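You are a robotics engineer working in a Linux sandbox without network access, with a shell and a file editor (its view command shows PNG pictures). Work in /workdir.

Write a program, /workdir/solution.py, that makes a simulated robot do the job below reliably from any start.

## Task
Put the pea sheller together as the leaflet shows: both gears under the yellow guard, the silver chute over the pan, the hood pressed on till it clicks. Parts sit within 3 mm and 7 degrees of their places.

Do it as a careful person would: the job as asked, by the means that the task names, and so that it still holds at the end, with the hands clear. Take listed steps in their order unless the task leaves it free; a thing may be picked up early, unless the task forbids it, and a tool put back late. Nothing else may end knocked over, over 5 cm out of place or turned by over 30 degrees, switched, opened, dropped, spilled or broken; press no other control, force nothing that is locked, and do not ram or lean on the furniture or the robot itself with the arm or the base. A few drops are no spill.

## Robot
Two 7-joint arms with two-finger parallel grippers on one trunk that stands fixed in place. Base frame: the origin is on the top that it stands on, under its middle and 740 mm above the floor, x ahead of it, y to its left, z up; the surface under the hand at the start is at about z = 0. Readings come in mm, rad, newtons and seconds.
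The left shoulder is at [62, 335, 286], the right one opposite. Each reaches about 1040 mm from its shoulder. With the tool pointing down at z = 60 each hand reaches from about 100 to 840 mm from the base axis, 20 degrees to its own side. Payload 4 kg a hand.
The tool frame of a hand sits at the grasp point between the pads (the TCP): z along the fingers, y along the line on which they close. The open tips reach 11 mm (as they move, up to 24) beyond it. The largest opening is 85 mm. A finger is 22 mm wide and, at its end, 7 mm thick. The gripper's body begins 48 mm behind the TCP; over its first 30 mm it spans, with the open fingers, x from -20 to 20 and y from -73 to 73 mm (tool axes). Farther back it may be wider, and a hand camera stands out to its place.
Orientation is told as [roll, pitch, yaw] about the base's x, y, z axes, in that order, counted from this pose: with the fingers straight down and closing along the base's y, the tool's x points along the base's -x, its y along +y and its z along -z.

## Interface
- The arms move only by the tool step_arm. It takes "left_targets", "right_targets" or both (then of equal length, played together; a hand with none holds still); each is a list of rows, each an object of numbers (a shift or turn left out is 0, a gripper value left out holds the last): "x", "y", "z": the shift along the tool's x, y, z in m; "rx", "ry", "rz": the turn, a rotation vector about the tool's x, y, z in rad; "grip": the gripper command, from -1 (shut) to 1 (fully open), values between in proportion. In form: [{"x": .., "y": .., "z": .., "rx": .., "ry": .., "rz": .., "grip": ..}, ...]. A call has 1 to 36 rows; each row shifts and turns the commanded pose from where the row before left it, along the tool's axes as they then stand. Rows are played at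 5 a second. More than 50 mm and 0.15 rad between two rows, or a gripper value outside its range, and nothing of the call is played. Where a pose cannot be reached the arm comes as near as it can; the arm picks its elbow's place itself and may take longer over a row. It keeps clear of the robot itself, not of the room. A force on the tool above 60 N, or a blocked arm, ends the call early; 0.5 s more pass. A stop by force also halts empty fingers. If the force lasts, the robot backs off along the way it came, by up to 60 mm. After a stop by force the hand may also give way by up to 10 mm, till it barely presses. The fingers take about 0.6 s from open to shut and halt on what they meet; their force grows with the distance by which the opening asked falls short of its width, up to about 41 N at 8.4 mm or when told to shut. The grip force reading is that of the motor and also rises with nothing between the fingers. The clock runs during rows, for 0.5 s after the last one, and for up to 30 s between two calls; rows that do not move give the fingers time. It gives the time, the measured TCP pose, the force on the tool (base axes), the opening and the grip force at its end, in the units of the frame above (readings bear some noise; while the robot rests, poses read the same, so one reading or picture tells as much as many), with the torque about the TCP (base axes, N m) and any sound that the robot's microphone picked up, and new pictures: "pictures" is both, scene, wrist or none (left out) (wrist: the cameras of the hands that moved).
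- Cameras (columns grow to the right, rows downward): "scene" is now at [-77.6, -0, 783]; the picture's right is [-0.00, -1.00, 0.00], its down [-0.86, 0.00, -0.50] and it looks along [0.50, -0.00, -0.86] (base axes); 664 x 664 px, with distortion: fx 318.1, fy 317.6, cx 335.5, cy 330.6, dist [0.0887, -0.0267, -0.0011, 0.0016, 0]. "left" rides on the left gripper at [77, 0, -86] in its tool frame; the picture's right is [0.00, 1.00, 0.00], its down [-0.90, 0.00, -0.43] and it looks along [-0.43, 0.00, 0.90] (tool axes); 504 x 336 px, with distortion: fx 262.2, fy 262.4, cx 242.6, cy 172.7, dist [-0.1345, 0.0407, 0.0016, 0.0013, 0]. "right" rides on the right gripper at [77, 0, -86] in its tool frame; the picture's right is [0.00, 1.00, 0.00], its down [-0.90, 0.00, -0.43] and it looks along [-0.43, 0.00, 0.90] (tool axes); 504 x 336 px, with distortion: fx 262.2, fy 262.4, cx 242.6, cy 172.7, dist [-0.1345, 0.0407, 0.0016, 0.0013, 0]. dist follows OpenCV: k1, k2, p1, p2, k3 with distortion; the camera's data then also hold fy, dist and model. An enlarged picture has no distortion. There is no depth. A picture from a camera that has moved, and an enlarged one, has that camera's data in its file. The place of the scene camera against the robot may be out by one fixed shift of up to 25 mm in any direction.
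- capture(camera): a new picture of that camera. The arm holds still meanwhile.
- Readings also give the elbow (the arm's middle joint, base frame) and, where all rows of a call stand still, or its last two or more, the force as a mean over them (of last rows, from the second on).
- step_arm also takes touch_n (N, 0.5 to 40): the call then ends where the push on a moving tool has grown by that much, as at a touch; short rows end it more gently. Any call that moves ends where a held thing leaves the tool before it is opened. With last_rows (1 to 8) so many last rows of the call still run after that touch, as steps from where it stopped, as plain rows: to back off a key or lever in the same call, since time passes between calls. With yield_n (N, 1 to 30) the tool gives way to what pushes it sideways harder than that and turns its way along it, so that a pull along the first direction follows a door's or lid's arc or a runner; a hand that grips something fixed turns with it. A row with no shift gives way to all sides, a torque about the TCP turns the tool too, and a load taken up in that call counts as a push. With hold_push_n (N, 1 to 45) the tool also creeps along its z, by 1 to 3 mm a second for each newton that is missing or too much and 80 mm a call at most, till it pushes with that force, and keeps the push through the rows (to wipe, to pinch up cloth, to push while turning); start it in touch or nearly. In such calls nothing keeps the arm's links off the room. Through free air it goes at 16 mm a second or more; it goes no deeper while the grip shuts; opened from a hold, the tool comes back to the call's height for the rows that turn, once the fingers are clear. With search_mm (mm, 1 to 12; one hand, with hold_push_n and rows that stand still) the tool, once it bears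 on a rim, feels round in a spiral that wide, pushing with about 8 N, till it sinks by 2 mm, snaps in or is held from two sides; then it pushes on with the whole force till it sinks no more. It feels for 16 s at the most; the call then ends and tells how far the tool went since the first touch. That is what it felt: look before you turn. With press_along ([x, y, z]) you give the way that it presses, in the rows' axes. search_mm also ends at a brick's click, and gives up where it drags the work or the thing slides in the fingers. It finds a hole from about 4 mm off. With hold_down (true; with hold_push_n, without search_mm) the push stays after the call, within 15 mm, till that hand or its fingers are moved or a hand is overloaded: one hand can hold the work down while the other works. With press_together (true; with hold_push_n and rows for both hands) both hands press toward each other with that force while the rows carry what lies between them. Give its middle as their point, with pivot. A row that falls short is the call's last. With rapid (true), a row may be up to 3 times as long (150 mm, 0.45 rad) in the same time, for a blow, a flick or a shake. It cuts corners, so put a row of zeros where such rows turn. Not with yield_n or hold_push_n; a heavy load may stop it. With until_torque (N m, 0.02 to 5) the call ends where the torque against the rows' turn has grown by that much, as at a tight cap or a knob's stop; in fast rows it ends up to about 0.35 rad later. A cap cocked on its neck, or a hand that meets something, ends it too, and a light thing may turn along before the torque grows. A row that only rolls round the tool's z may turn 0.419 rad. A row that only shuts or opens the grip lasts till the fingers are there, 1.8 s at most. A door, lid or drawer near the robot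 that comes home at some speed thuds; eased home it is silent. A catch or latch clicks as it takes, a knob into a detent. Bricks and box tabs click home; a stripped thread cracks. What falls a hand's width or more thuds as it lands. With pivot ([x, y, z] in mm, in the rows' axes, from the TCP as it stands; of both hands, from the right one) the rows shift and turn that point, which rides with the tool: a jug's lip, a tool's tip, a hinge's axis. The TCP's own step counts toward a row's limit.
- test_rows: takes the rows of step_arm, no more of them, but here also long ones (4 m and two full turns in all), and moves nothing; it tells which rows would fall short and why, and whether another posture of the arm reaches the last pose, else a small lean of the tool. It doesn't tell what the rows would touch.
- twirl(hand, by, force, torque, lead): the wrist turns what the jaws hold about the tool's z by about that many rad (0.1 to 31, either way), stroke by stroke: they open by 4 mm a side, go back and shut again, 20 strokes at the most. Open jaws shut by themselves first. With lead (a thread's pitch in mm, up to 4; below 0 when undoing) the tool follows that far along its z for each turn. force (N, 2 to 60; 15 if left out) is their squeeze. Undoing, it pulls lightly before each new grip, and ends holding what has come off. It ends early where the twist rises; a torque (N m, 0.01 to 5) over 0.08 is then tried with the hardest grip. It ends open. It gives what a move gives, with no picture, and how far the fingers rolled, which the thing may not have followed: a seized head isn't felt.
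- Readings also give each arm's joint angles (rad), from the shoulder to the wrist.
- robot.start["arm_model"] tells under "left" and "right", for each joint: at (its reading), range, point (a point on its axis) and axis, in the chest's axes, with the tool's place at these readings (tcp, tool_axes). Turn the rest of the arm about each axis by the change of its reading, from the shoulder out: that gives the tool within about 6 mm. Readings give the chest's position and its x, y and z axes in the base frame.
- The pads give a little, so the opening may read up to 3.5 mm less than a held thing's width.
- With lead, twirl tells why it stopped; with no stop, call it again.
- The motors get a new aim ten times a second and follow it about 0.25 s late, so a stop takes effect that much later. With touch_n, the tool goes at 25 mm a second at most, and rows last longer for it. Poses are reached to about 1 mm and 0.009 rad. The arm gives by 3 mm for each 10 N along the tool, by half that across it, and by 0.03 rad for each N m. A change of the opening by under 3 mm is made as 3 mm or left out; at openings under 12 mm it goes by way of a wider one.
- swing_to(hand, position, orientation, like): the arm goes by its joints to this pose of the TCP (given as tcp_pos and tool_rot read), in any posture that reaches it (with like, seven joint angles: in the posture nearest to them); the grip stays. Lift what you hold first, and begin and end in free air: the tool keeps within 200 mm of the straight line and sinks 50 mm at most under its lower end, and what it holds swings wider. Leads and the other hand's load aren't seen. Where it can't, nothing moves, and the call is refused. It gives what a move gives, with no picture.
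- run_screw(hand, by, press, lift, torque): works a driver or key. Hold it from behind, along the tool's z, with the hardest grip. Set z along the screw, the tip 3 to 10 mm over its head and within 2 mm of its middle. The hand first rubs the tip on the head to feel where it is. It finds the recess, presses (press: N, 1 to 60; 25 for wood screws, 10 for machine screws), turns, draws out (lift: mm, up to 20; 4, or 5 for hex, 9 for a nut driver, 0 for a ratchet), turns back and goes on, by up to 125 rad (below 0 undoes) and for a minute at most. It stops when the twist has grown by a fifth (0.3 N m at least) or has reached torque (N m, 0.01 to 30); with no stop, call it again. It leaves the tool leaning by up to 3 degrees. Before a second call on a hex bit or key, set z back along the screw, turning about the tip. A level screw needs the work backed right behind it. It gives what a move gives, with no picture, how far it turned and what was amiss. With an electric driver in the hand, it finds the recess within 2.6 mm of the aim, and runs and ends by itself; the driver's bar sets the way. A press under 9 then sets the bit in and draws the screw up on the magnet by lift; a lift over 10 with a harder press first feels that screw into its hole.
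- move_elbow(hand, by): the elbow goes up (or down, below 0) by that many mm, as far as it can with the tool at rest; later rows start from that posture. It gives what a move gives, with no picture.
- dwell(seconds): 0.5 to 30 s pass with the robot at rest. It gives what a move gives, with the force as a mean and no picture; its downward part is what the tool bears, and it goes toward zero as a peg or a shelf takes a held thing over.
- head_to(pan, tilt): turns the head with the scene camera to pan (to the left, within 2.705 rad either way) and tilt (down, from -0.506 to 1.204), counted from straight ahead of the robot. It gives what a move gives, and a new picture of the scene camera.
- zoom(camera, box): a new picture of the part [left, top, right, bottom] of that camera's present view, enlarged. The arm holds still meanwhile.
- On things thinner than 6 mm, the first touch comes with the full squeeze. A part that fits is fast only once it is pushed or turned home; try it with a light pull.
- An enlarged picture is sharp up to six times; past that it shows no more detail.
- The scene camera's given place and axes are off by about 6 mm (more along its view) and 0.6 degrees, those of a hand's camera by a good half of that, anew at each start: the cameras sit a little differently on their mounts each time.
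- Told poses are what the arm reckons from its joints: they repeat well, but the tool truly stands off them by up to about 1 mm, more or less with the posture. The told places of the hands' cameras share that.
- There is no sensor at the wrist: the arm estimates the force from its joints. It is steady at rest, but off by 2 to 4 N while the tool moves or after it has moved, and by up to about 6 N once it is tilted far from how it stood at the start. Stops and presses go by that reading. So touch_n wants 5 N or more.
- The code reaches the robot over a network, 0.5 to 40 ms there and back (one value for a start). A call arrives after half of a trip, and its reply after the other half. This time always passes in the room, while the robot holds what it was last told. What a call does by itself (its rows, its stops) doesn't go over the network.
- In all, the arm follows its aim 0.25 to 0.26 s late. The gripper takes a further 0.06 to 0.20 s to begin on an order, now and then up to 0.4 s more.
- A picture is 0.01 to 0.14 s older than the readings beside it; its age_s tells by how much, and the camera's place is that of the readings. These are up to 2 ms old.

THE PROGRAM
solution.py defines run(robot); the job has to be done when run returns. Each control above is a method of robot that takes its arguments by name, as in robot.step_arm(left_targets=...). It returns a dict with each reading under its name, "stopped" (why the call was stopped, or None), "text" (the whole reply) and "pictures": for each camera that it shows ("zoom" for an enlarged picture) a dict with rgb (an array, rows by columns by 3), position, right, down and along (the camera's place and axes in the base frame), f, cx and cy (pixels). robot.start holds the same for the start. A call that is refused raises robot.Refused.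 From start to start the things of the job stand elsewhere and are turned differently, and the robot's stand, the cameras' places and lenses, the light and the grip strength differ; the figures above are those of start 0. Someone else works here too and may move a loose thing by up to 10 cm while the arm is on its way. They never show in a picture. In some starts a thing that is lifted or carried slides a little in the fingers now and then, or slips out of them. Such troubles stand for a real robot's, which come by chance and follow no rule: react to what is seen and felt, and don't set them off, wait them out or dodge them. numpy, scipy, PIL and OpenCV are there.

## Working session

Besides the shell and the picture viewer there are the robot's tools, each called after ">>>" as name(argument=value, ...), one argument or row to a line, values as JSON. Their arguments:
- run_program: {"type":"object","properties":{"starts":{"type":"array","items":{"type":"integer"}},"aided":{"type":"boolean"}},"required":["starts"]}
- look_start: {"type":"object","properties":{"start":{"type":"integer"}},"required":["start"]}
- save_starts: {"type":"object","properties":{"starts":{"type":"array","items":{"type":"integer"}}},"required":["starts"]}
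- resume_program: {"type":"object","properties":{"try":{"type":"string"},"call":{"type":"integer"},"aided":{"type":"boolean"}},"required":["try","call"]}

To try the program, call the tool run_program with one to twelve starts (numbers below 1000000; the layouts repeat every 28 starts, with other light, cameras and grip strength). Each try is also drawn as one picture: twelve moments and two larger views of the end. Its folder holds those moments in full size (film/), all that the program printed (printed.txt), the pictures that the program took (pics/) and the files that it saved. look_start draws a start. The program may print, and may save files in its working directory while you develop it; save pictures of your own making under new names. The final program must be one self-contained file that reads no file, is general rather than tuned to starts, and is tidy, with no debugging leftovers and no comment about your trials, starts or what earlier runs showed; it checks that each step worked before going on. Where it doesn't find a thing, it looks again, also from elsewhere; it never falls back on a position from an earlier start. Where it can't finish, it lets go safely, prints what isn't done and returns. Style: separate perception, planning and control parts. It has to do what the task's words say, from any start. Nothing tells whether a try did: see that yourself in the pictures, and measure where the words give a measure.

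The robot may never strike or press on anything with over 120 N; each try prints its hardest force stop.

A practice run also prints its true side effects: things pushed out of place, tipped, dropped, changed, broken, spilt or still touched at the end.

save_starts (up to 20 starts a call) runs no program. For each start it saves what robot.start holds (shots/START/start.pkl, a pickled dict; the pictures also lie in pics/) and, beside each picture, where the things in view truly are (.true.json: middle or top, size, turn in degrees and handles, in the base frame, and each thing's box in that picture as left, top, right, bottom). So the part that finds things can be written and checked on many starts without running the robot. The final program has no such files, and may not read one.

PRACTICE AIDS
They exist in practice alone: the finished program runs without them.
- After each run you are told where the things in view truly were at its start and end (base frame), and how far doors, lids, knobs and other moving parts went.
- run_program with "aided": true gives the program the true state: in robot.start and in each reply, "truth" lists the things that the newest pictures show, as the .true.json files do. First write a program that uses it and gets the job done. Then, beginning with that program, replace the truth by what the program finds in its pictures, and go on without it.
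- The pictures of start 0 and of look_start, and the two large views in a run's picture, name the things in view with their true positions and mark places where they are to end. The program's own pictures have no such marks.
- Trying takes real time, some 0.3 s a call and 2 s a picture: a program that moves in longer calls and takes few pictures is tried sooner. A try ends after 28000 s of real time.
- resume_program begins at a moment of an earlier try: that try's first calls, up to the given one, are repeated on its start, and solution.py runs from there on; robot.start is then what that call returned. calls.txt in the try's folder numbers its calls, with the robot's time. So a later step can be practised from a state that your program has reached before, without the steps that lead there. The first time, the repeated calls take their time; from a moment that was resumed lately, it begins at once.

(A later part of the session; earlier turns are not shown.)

View /workdir/view/m6.png

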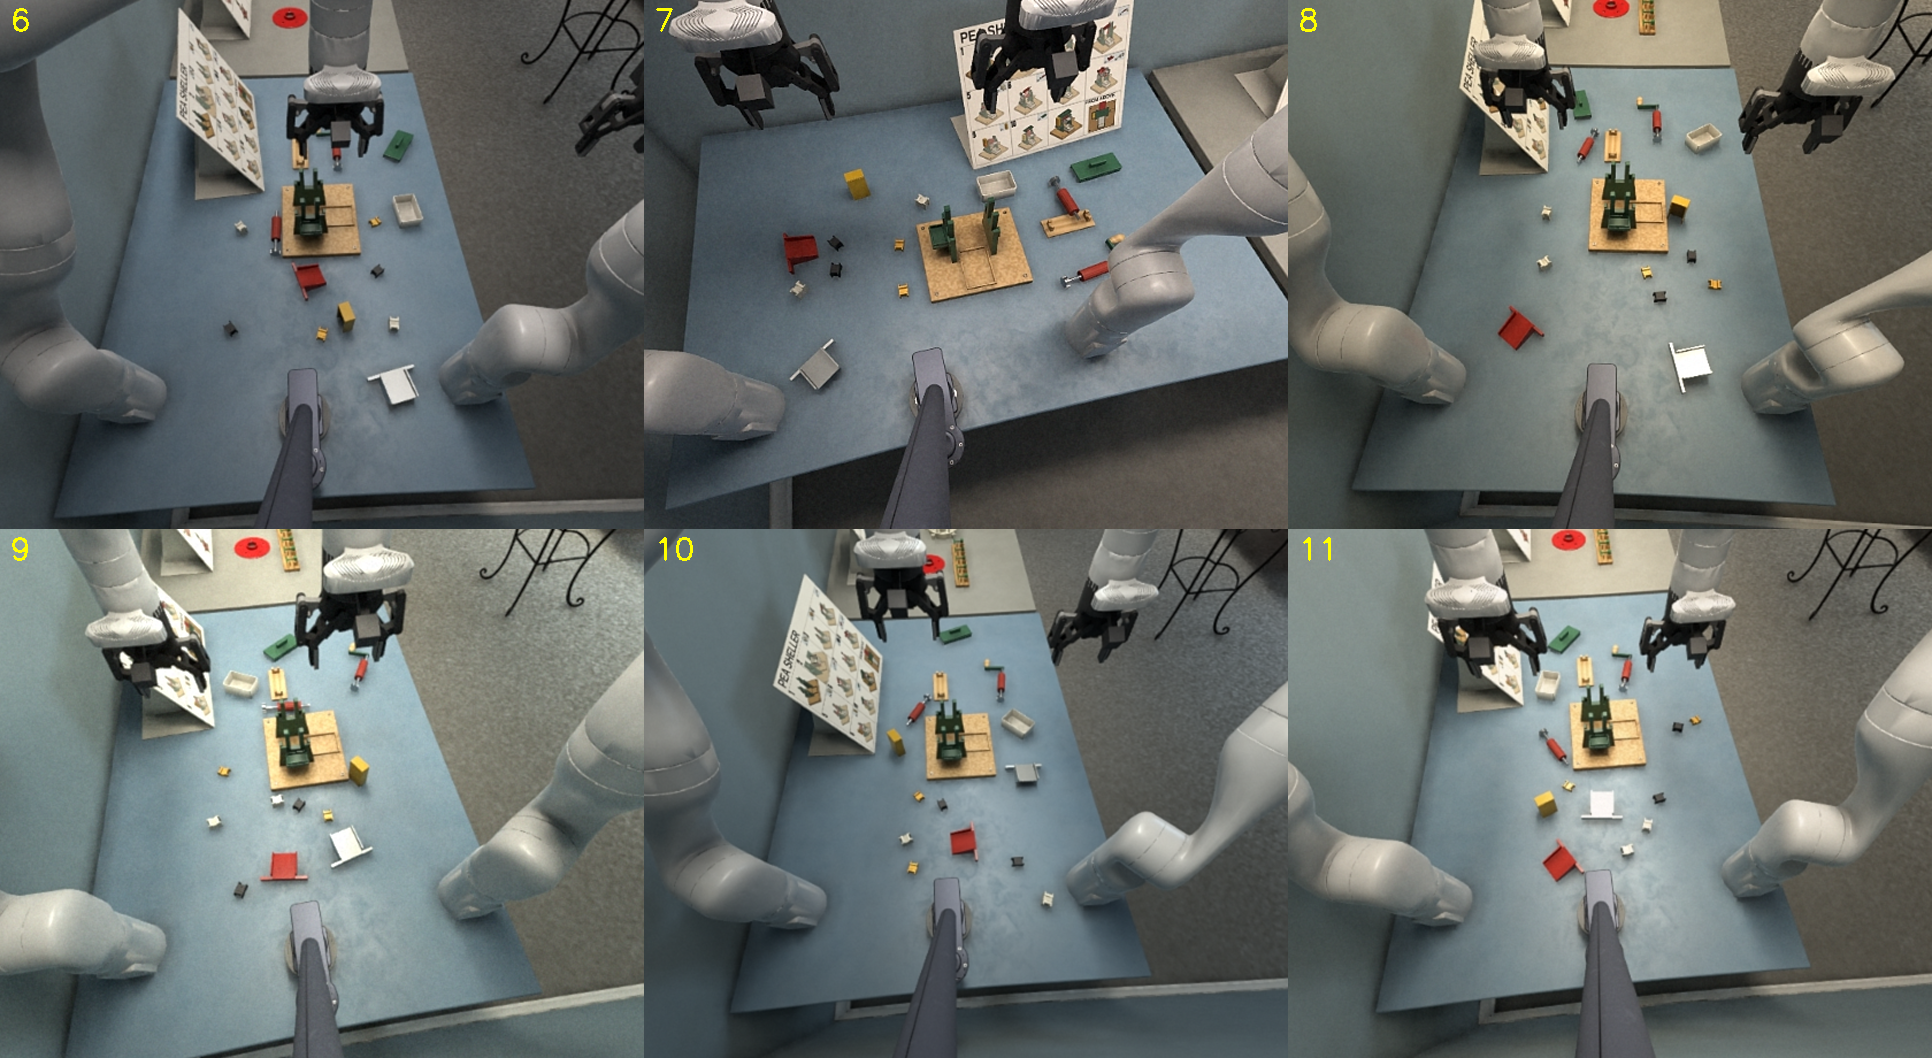

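View /workdir/view/m12.png

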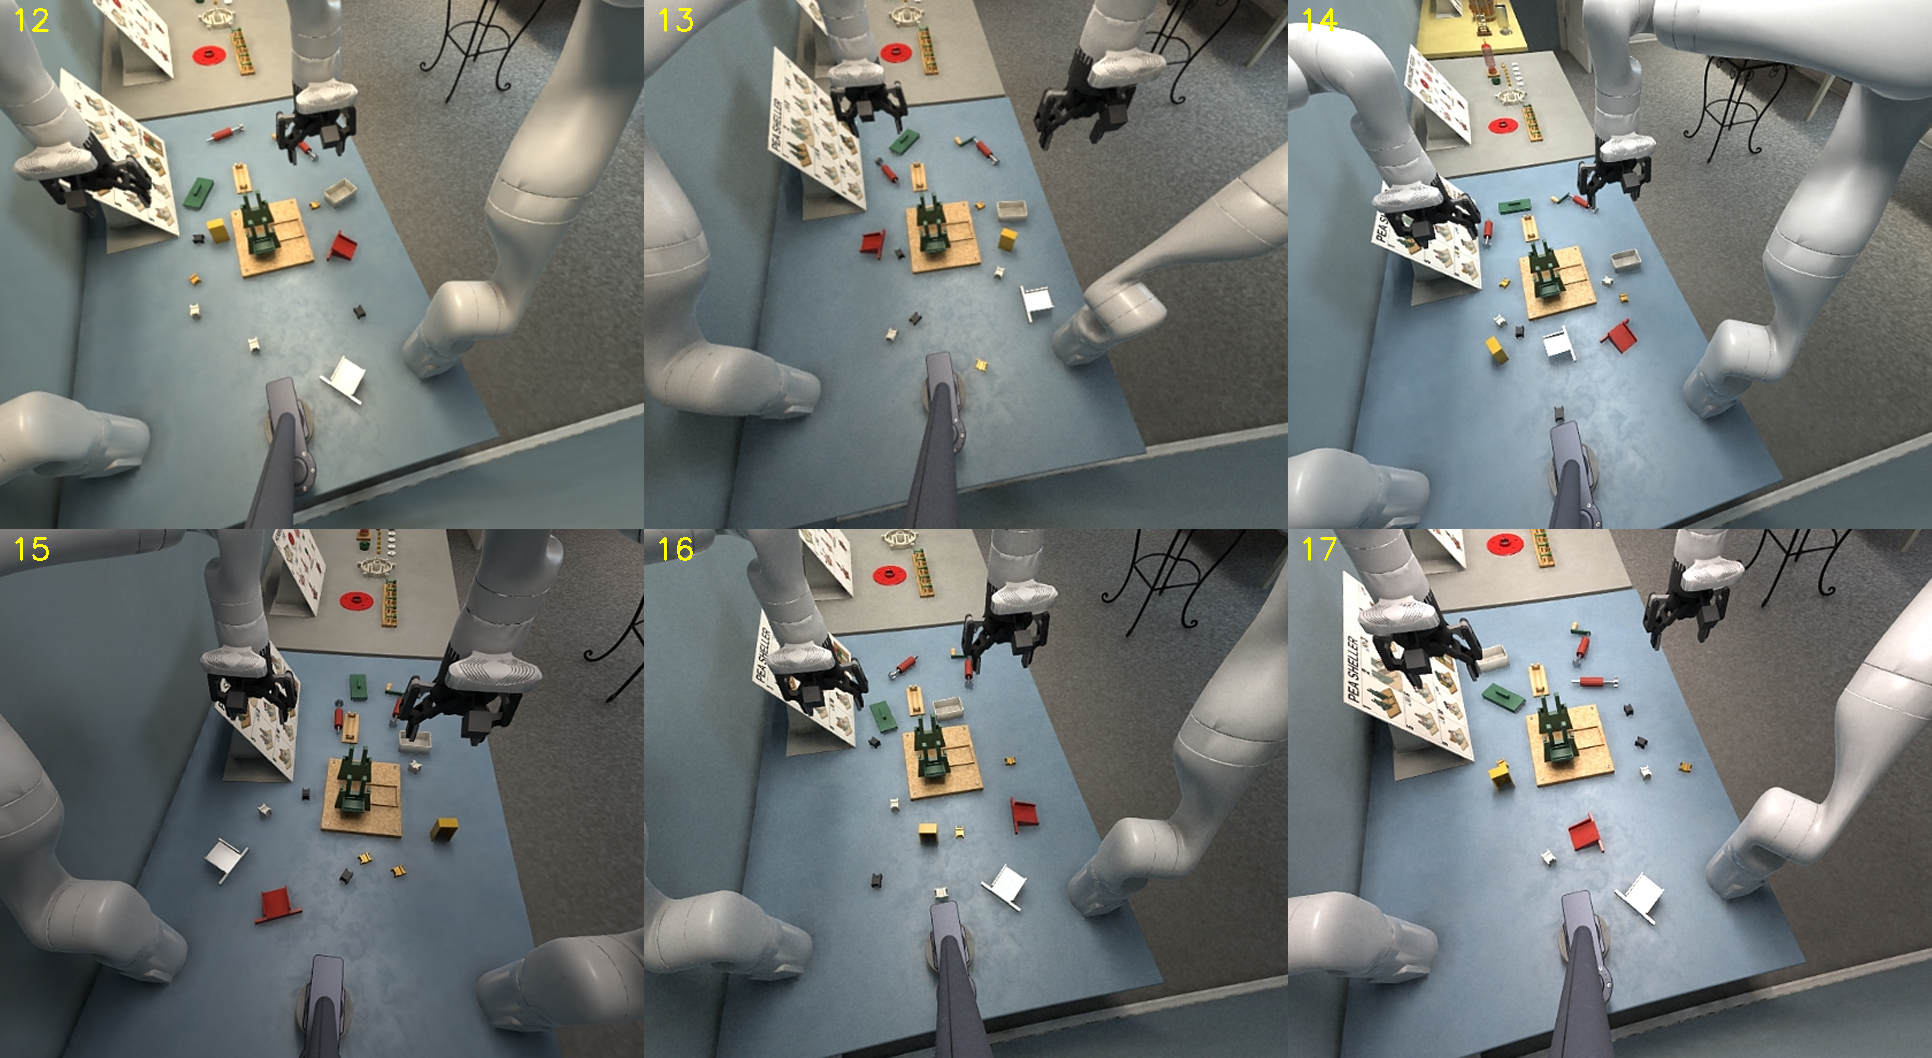

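View /workdir/view/m18.png

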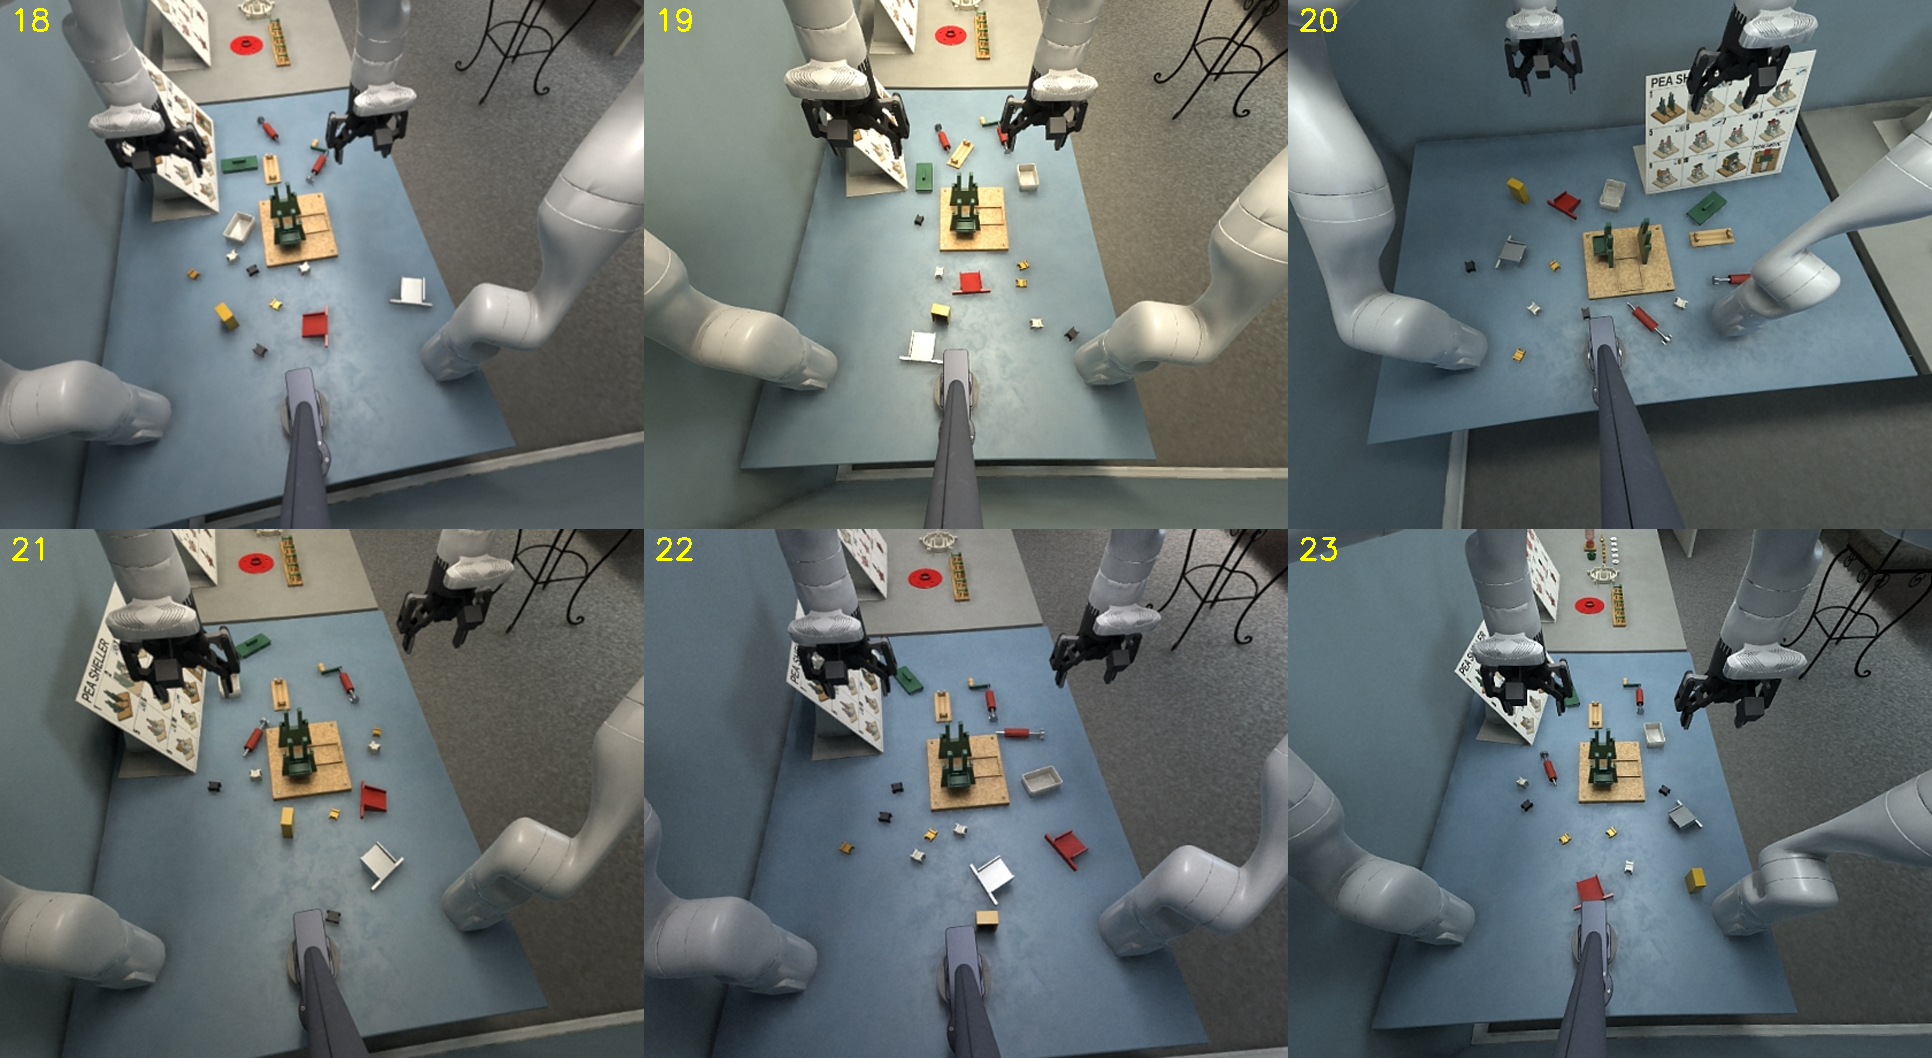

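View /workdir/view/m24.png

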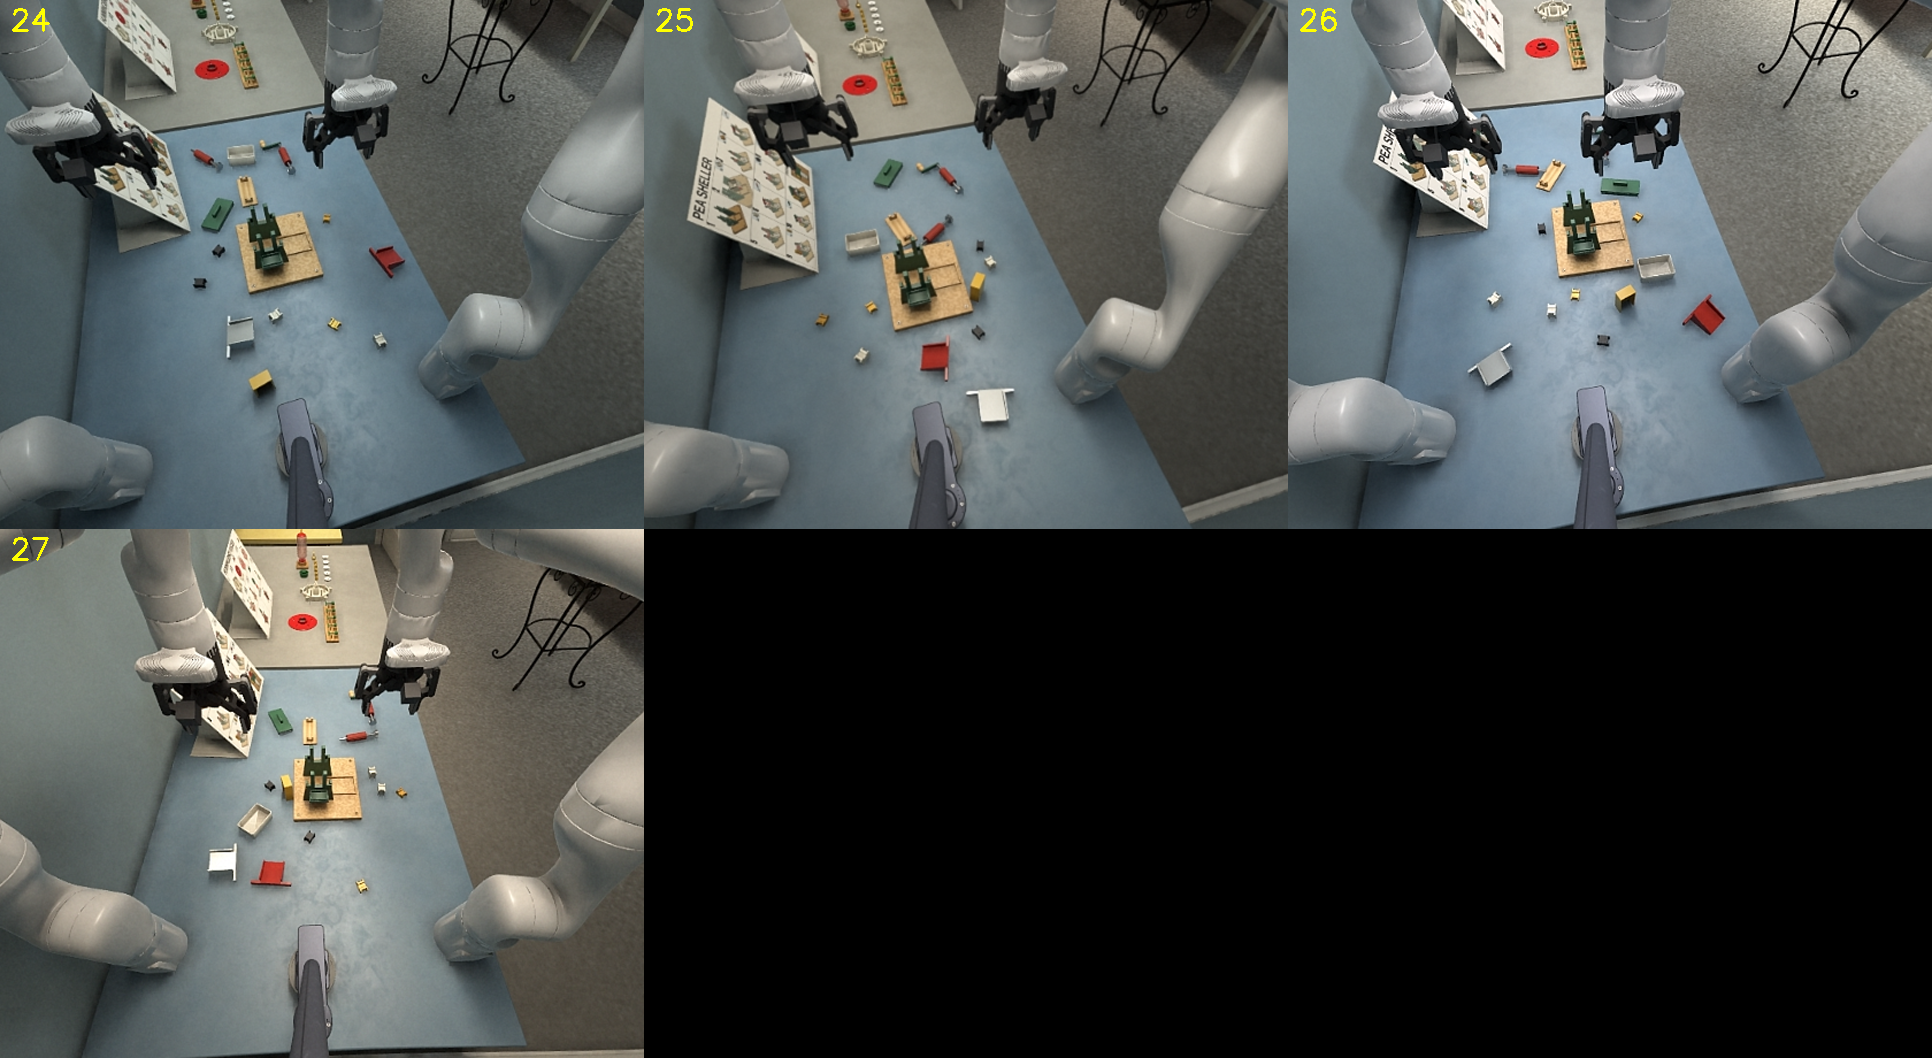

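```bash
cd /workdir; cat > dev/base.py <<'E'
import numpy as np, cv2, pickle, time, os
from scipy.spatial.transform import Rotation as Rot
R0=np.diag([-1.,1.,-1.])
def rpy2R(r): return Rot.from_euler('xyz',r).as_matrix()@R0
def R2rpy(R): return Rot.from_matrix(R@R0.T).as_euler('xyz')
def Rz(a): return Rot.from_euler('z',a).as_matrix()
def Ry(a): return Rot.from_euler('y',a).as_matrix()
def Rx(a): return Rot.from_euler('x',a).as_matrix()
class X:
    def __init__(s,robot):
        s.r=robot; s.last=robot.start; s.n=0; s.log=[]
    def pose(s,h): return np.array(s.last[h+'_tcp_pos'],float), rpy2R(s.last[h+'_tool_rot'])
    def rows(s,p,R,p1,R1,step=45,rstep=.14):
        n=int(max(1,np.ceil(np.linalg.norm(p1-p)/step),np.ceil(Rot.from_matrix(R.T@R1).magnitude()/rstep)))
        rv=Rot.from_matrix(R.T@R1).as_rotvec()/n; out=[]
        for i in range(n):
            d=R.T@(p1-p)/n/1000
            out.append(dict(x=d[0],y=d[1],z=d[2],rx=rv[0],ry=rv[1],rz=rv[2]))
            R=R@Rot.from_rotvec(rv).as_matrix()
        return [{k:float(v) for k,v in r.items()} for r in out]
    def move(s,h,p1,R1=None,step=45,**kw):
        p,R=s.pose(h)
        if R1 is None: R1=R
        rows=s.rows(p,R,np.array(p1,float),R1,step)
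        for i in range(0,len(rows),36):
            s.last=s.r.step_arm(**{h+'_targets':rows[i:i+36]},**kw)
        p,R=s.pose(h)
        print('move',h,np.round(p1,1),'->',p,'rot err',round(Rot.from_matrix(R.T@R1).magnitude(),3),s.last['stopped'],np.round(s.last[h+'_joint angles'],2))
        return s.last
    def grip(s,h,w):
        s.last=s.r.step_arm(**{h+'_targets':[dict(grip=float(np.clip(w/42.5-1,-1,1)))]}); return s.last
    def save(s,name,res):
        pickle.dump(res,open(name+'.pkl','wb'))
E
cat dev/base.py > solution.py; cat >> solution.py <<'E'
def run(robot):
    x=X(robot)
    print(robot.start.get('truth'))
    p,R=x.pose('right')
    x.move('right',[250,-520,420])
    r=robot.capture(camera='scene'); print(r['text'])
    r=robot.zoom(camera='scene',box=[325,105,495,255]); print(r['text']); print({k:v for k,v in r['pictures']['zoom'].items() if k!='rgb'},r['pictures']['zoom']['rgb'].shape)
    for b in ([330,120,410,200],[400,110,490,200],[330,175,410,255],[400,165,490,255]):
        robot.zoom(camera='scene',box=b)
    robot.zoom(camera='scene',box=[290,260,410,380])
    r=robot.zoom(camera='left',box=[200,100,300,200]); print(r['text']); print({k:v for k,v in r['pictures']['zoom'].items() if k!='rgb'},r['pictures']['zoom']['rgb'].shape)
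    r=robot.zoom(camera='left',box=[0,0,504,336]); print(r['text']); print({k:v for k,v in r['pictures']['zoom'].items() if k!='rgb'},r['pictures']['zoom']['rgb'].shape)
    print(os.getcwd(),os.listdir('.'))
E
```

```text
(no output)
```

>>> run_program(
  starts=[7],
  aided=true,
)

```text
start 7: the program ran to its end; ended at 3 s after 10 calls; force stops 0; side effects: none; picture: runs/003_start7/film.png
truly, at the start (base frame, mm): pea pan middle [459.0, -239.0, 17.0], turned 3.0 degrees; bronze bearing middle [353.0, 21.0, 7.0], turned 75.0 degrees; bronze bearing middle [237.0, 30.0, 7.0], turned 88.0 degrees; nylon bearing middle [285.0, 247.0, 13.0], turned -132.0 degrees; nylon bearing middle [456.0, -52.0, 13.0], turned 139.0 degrees; pressure block middle [319.0, 169.0, 10.0], turned 77.0 degrees; pressure block middle [388.0, 164.0, 10.0], turned -54.0 degrees; crank roller middle [216.0, -404.0, 11.0], turned -81.0 degrees; plain roller middle [383.0, -395.0, 18.0], turned -173.0 degrees; feed chute middle [106.0, 210.0, 23.0], turned -54.0 degrees; hull chute middle [388.0, 240.0, 18.0], turned -174.0 degrees; gear guard middle [522.0, 92.0, 38.0], turned 10.0 degrees; roller hood middle [466.0, -504.0, 16.0], turned -84.0 degrees; roller rest middle [324.0, -381.0, 14.0], turned -86.0 degrees
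truly, at the end (base frame, mm): pea pan middle [459.0, -239.0, 17.0], turned 3.0 degrees; bronze bearing middle [353.0, 21.0, 7.0], turned 75.0 degrees; bronze bearing middle [237.0, 30.0, 7.0], turned 88.0 degrees; nylon bearing middle [285.0, 247.0, 13.0], turned -132.0 degrees; nylon bearing middle [456.0, -52.0, 13.0], turned 139.0 degrees; pressure block middle [319.0, 169.0, 10.0], turned 77.0 degrees; pressure block middle [388.0, 164.0, 10.0], turned -54.0 degrees; crank roller middle [216.0, -404.0, 11.0], turned -81.0 degrees; plain roller middle [383.0, -395.0, 18.0], turned -173.0 degrees; feed chute middle [106.0, 210.0, 23.0], turned -54.0 degrees; hull chute middle [388.0, 240.0, 18.0], turned -174.0 degrees; gear guard middle [522.0, 92.0, 38.0], turned 10.0 degrees; roller hood middle [466.0, -504.0, 16.0], turned -84.0 degrees; roller rest middle [324.0, -381.0, 14.0], turned -86.0 degrees
 0, 'foot_top_z': [0.0, 27.0]}, {'name': 'nylon bearing', 'centre': [456.0, -52.0, 13.0], 'size': [19.0, 29.0, 27.0], 'yaw': 139.0, 'tilt': 0, 'foot_top_z': [0.0, 27.0]}, {'name': 'pressure block', 'centre': [319.0, 169.0, 10.0], 'size': [19.0, 29.0, 20.0], 'yaw': 77.0, 'tilt': 0, 'foot_top_z': [0.0, 20.0]}, {'name': 'pressure block', 'centre': [388.0, 164.0, 10.0], 'size': [19.0, 29.0, 20.0], 'yaw': -54.0, 'tilt': 0, 'foot_top_z': [0.0, 20.0]}, {'name': 'crank roller', 'centre': [216.0, -404.0, 11.0], 'size': [184.0, 25.0, 75.0], 'yaw': -81.0, 'tilt': 87, 'foot_top_z': [-4.0, 26.0]}, {'name': 'plain roller', 'centre': [383.0, -395.0, 18.0], 'size': [135.0, 25.0, 25.0], 'yaw': -173.0, 'tilt': 6, 'foot_top_z': [-1.0, 37.0]}, {'name': 'feed chute', 'centre': [106.0, 210.0, 23.0], 'size': [103.0, 63.0, 46.0], 'yaw': -54.0, 'tilt': 0, 'foot_top_z': [0.0, 46.0]}, {'name':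 'hull chute', 'centre': [388.0, 240.0, 18.0], 'size': [103.0, 63.0, 36.0], 'yaw': -174.0, 'tilt': 0, 'foot_top_z': [0.0, 36.0]}, {'name': 'gear guard', 'centre': [522.0, 92.0, 38.0], 'size': [24.0, 42.0, 75.0], 'yaw': 10.0, 'tilt': 0, 'foot_top_z': [0.0, 75.0]}, {'name': 'roller hood', 'centre': [466.0, -504.0, 16.0], 'size': [117.0, 53.0, 31.0], 'yaw': -84.0, 'tilt': 0, 'foot_top_z': [0.0, 31.0]}, {'name': 'roller rest', 'centre': [324.0, -381.0, 14.0], 'size': [120.0, 48.0, 27.0], 'yaw': -86.0, 'tilt': 0, 'foot_top_z': [0.0, 27.0]}]
move right [ 250 -520  420] -> [ 250.4 -519.8  419.9] rot err 0.0 None [ 1.24 -0.74  0.86  1.62  0.6   1.99  2.88]
taken
4.00 times; it has an f, cx and cy of its own
{'position': array([-86.6, -17.3, 777.1]), 'right': array([-0.2305, -0.9731,  0.    ]), 'down': array([-0.8748,  0.2072, -0.438 ]), 'along': array([ 0.4262, -0.101 , -0.899 ]), 'f': 1304.9, 'cx': 41.7, 'cy': 915.9, 'age_s': 0.045} (664, 664, 3)
3.27 times; it has an f, cx and cy of its own
{'position': array([284. , 106.7, 480.9]), 'right': array([1.e-03, 1.e+00, 5.e-04]), 'down': array([ 0.9032, -0.0011,  0.4293]), 'along': array([ 4.293e-01,  1.000e-04, -9.032e-01]), 'f': 857.8, 'cx': 227.3, 'cy': 241.9, 'age_s': 0.039} (332, 504, 3)
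0.88 times; it has an f, cx and cy of its own
{'position': array([284. , 106.7, 480.9]), 'right': array([1.e-03, 1.e+00, 5.e-04]), 'down': array([ 0.9032, -0.0011,  0.4293]), 'along': array([ 4.293e-01,  1.000e-04, -9.032e-01]), 'f': 229.6, 'cx': 244.1, 'cy': 171.6, 'age_s': 0.026} (332, 504, 3)
/workdir/runs/003_start7 ['.link', 'solution.py', 'printed.txt', 'pics']
```

```bash
cd /workdir; ls -la runs/003_start7 runs/003_start7/*/; cat runs/003_start7/calls.txt
```

```text
runs/003_start7:
total 772
drwxr-xr-x 4 agent agent   4096 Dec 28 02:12 .
drwxr-xr-x 3 agent agent   4096 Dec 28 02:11 ..
-rw-r--r-- 1 agent agent    138 Jan  1  1970 calls.txt
drwxr-xr-x 2 agent agent   4096 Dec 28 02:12 film
-rw-r--r-- 1 agent agent 761720 Jan  1  1970 film.png
drwxr-xr-x 2 agent agent   4096 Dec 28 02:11 pics
-rw-r--r-- 1 agent agent   3015 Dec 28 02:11 printed.txt
-rw-r--r-- 1 agent agent   2612 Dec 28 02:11 solution.py

runs/003_start7/film/:
total 2120
drwxr-xr-x 2 agent agent   4096 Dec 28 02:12 .
drwxr-xr-x 4 agent agent   4096 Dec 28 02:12 ..
-rw-r--r-- 1 agent agent 179660 Jan  1  1970 00_0s.png
-rw-r--r-- 1 agent agent 179660 Jan  1  1970 01_0s.png
-rw-r--r-- 1 agent agent 179660 Jan  1  1970 02_0s.png
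-rw-r--r-- 1 agent agent 176711 Jan  1  1970 03_3s.png
-rw-r--r-- 1 agent agent 176711 Jan  1  1970 04_3s.png
-rw-r--r-- 1 agent agent 176711 Jan  1  1970 05_3s.png
-rw-r--r-- 1 agent agent 176711 Jan  1  1970 06_3s.png
-rw-r--r-- 1 agent agent 176711 Jan  1  1970 07_3s.png
-rw-r--r-- 1 agent agent 176711 Jan  1  1970 08_3s.png
-rw-r--r-- 1 agent agent 176286 Jan  1  1970 09_3s.png
-rw-r--r-- 1 agent agent 176286 Jan  1  1970 10_3s.png
-rw-r--r-- 1 agent agent 176286 Jan  1  1970 11_3s.png

runs/003_start7/pics/:
total 6520
drwxr-xr-x 2 agent agent   4096 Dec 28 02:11 .
drwxr-xr-x 4 agent agent   4096 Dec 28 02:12 ..
-rw-r--r-- 1 agent agent    267 Jan  1  1970 000_left.json
-rw-r--r-- 1 agent agent 229388 Jan  1  1970 000_left.png
-rw-r--r-- 1 agent agent    270 Jan  1  1970 000_right.json
-rw-r--r-- 1 agent agent 272907 Jan  1  1970 000_right.png
-rw-r--r-- 1 agent agent    273 Jan  1  1970 000_scene.json
-rw-r--r-- 1 agent agent 680410 Jan  1  1970 000_scene.png
-rw-r--r-- 1 agent agent    272 Jan  1  1970 002_scene.json
-rw-r--r-- 1 agent agent 677383 Jan  1  1970 002_scene.png
-rw-r--r-- 1 agent agent    193 Jan  1  1970 003_zoom.json
-rw-r--r-- 1 agent agent 763965 Jan  1  1970 003_zoom.png
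-rw-r--r-- 1 agent agent    194 Jan  1  1970 004_zoom.json
-rw-r--r-- 1 agent agent 733590 Jan  1  1970 004_zoom.png
-rw-r--r-- 1 agent agent    196 Jan  1  1970 005_zoom.json
-rw-r--r-- 1 agent agent 730988 Jan  1  1970 005_zoom.png
-rw-r--r-- 1 agent agent    194 Jan  1  1970 006_zoom.json
-rw-r--r-- 1 agent agent 714683 Jan  1  1970 006_zoom.png
-rw-r--r-- 1 agent agent    196 Jan  1  1970 007_zoom.json
-rw-r--r-- 1 agent agent 701055 Jan  1  1970 007_zoom.png
-rw-r--r-- 1 agent agent    194 Jan  1  1970 008_zoom.json
-rw-r--r-- 1 agent agent 657053 Jan  1  1970 008_zoom.png
-rw-r--r-- 1 agent agent    191 Jan  1  1970 009_zoom.json
-rw-r--r-- 1 agent agent 197304 Jan  1  1970 009_zoom.png
-rw-r--r-- 1 agent agent    191 Jan  1  1970 010_zoom.json
-rw-r--r-- 1 agent agent 229222 Jan  1  1970 010_zoom.png
1 2.9 s step_arm
2 2.9 s capture
3 3.0 s zoom
4 3.0 s zoom
5 3.0 s zoom
6 3.1 s zoom
7 3.1 s zoom
8 3.2 s zoom
9 3.2 s zoom
10 3.2 s zoom
```

View /workdir/runs/003_start7/pics/003_zoom.png

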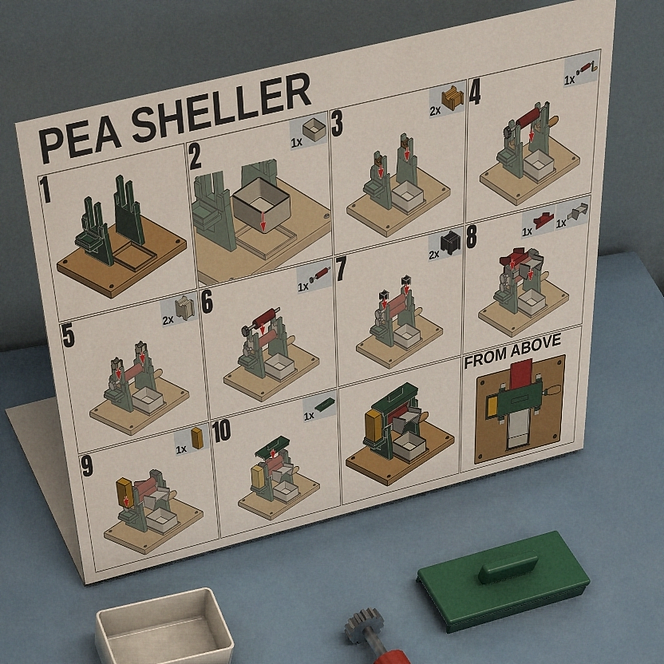

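View /workdir/runs/003_start7/pics/008_zoom.png

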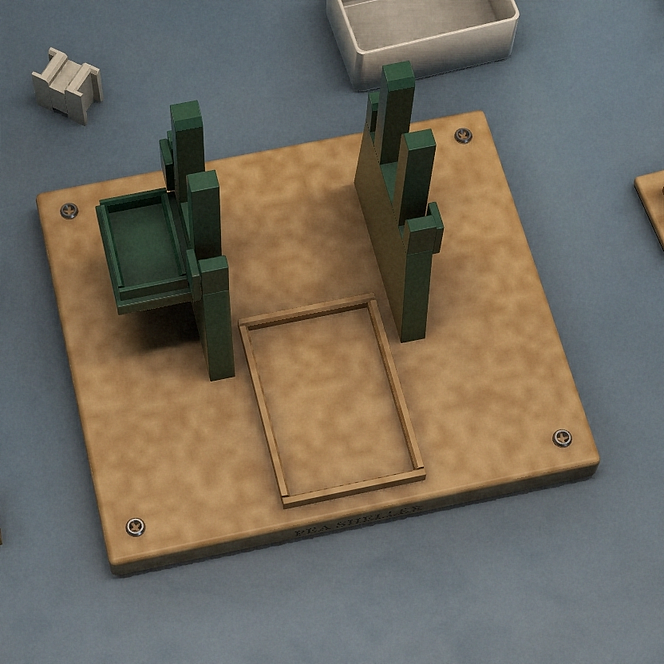

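View /workdir/runs/003_start7/film.png

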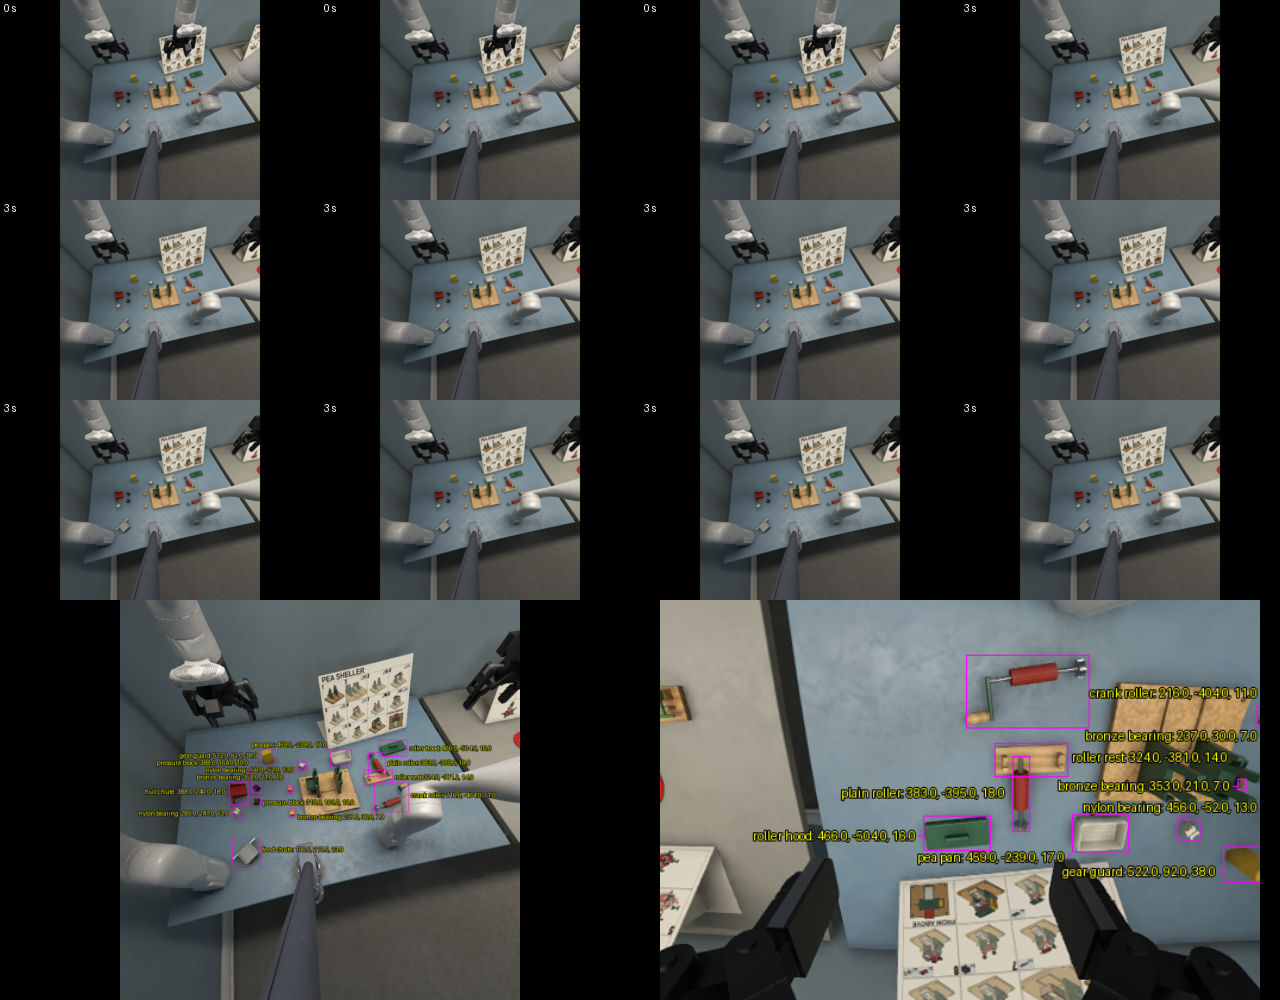

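```bash
cd /workdir; python3 - <<'E'
import cv2,numpy as np
ims=[cv2.imread(f'runs/003_start7/pics/00{i}_zoom.png') for i in (4,5,6,7)]
m=np.vstack([np.hstack(ims[:2]),np.hstack(ims[2:])])
m=np.clip(m*1.45,0,255).astype(np.uint8)
cv2.imwrite('view/a.png',cv2.resize(m,None,fx=1.4,fy=1.4,interpolation=cv2.INTER_CUBIC))
E
```

```text
(no output)
```

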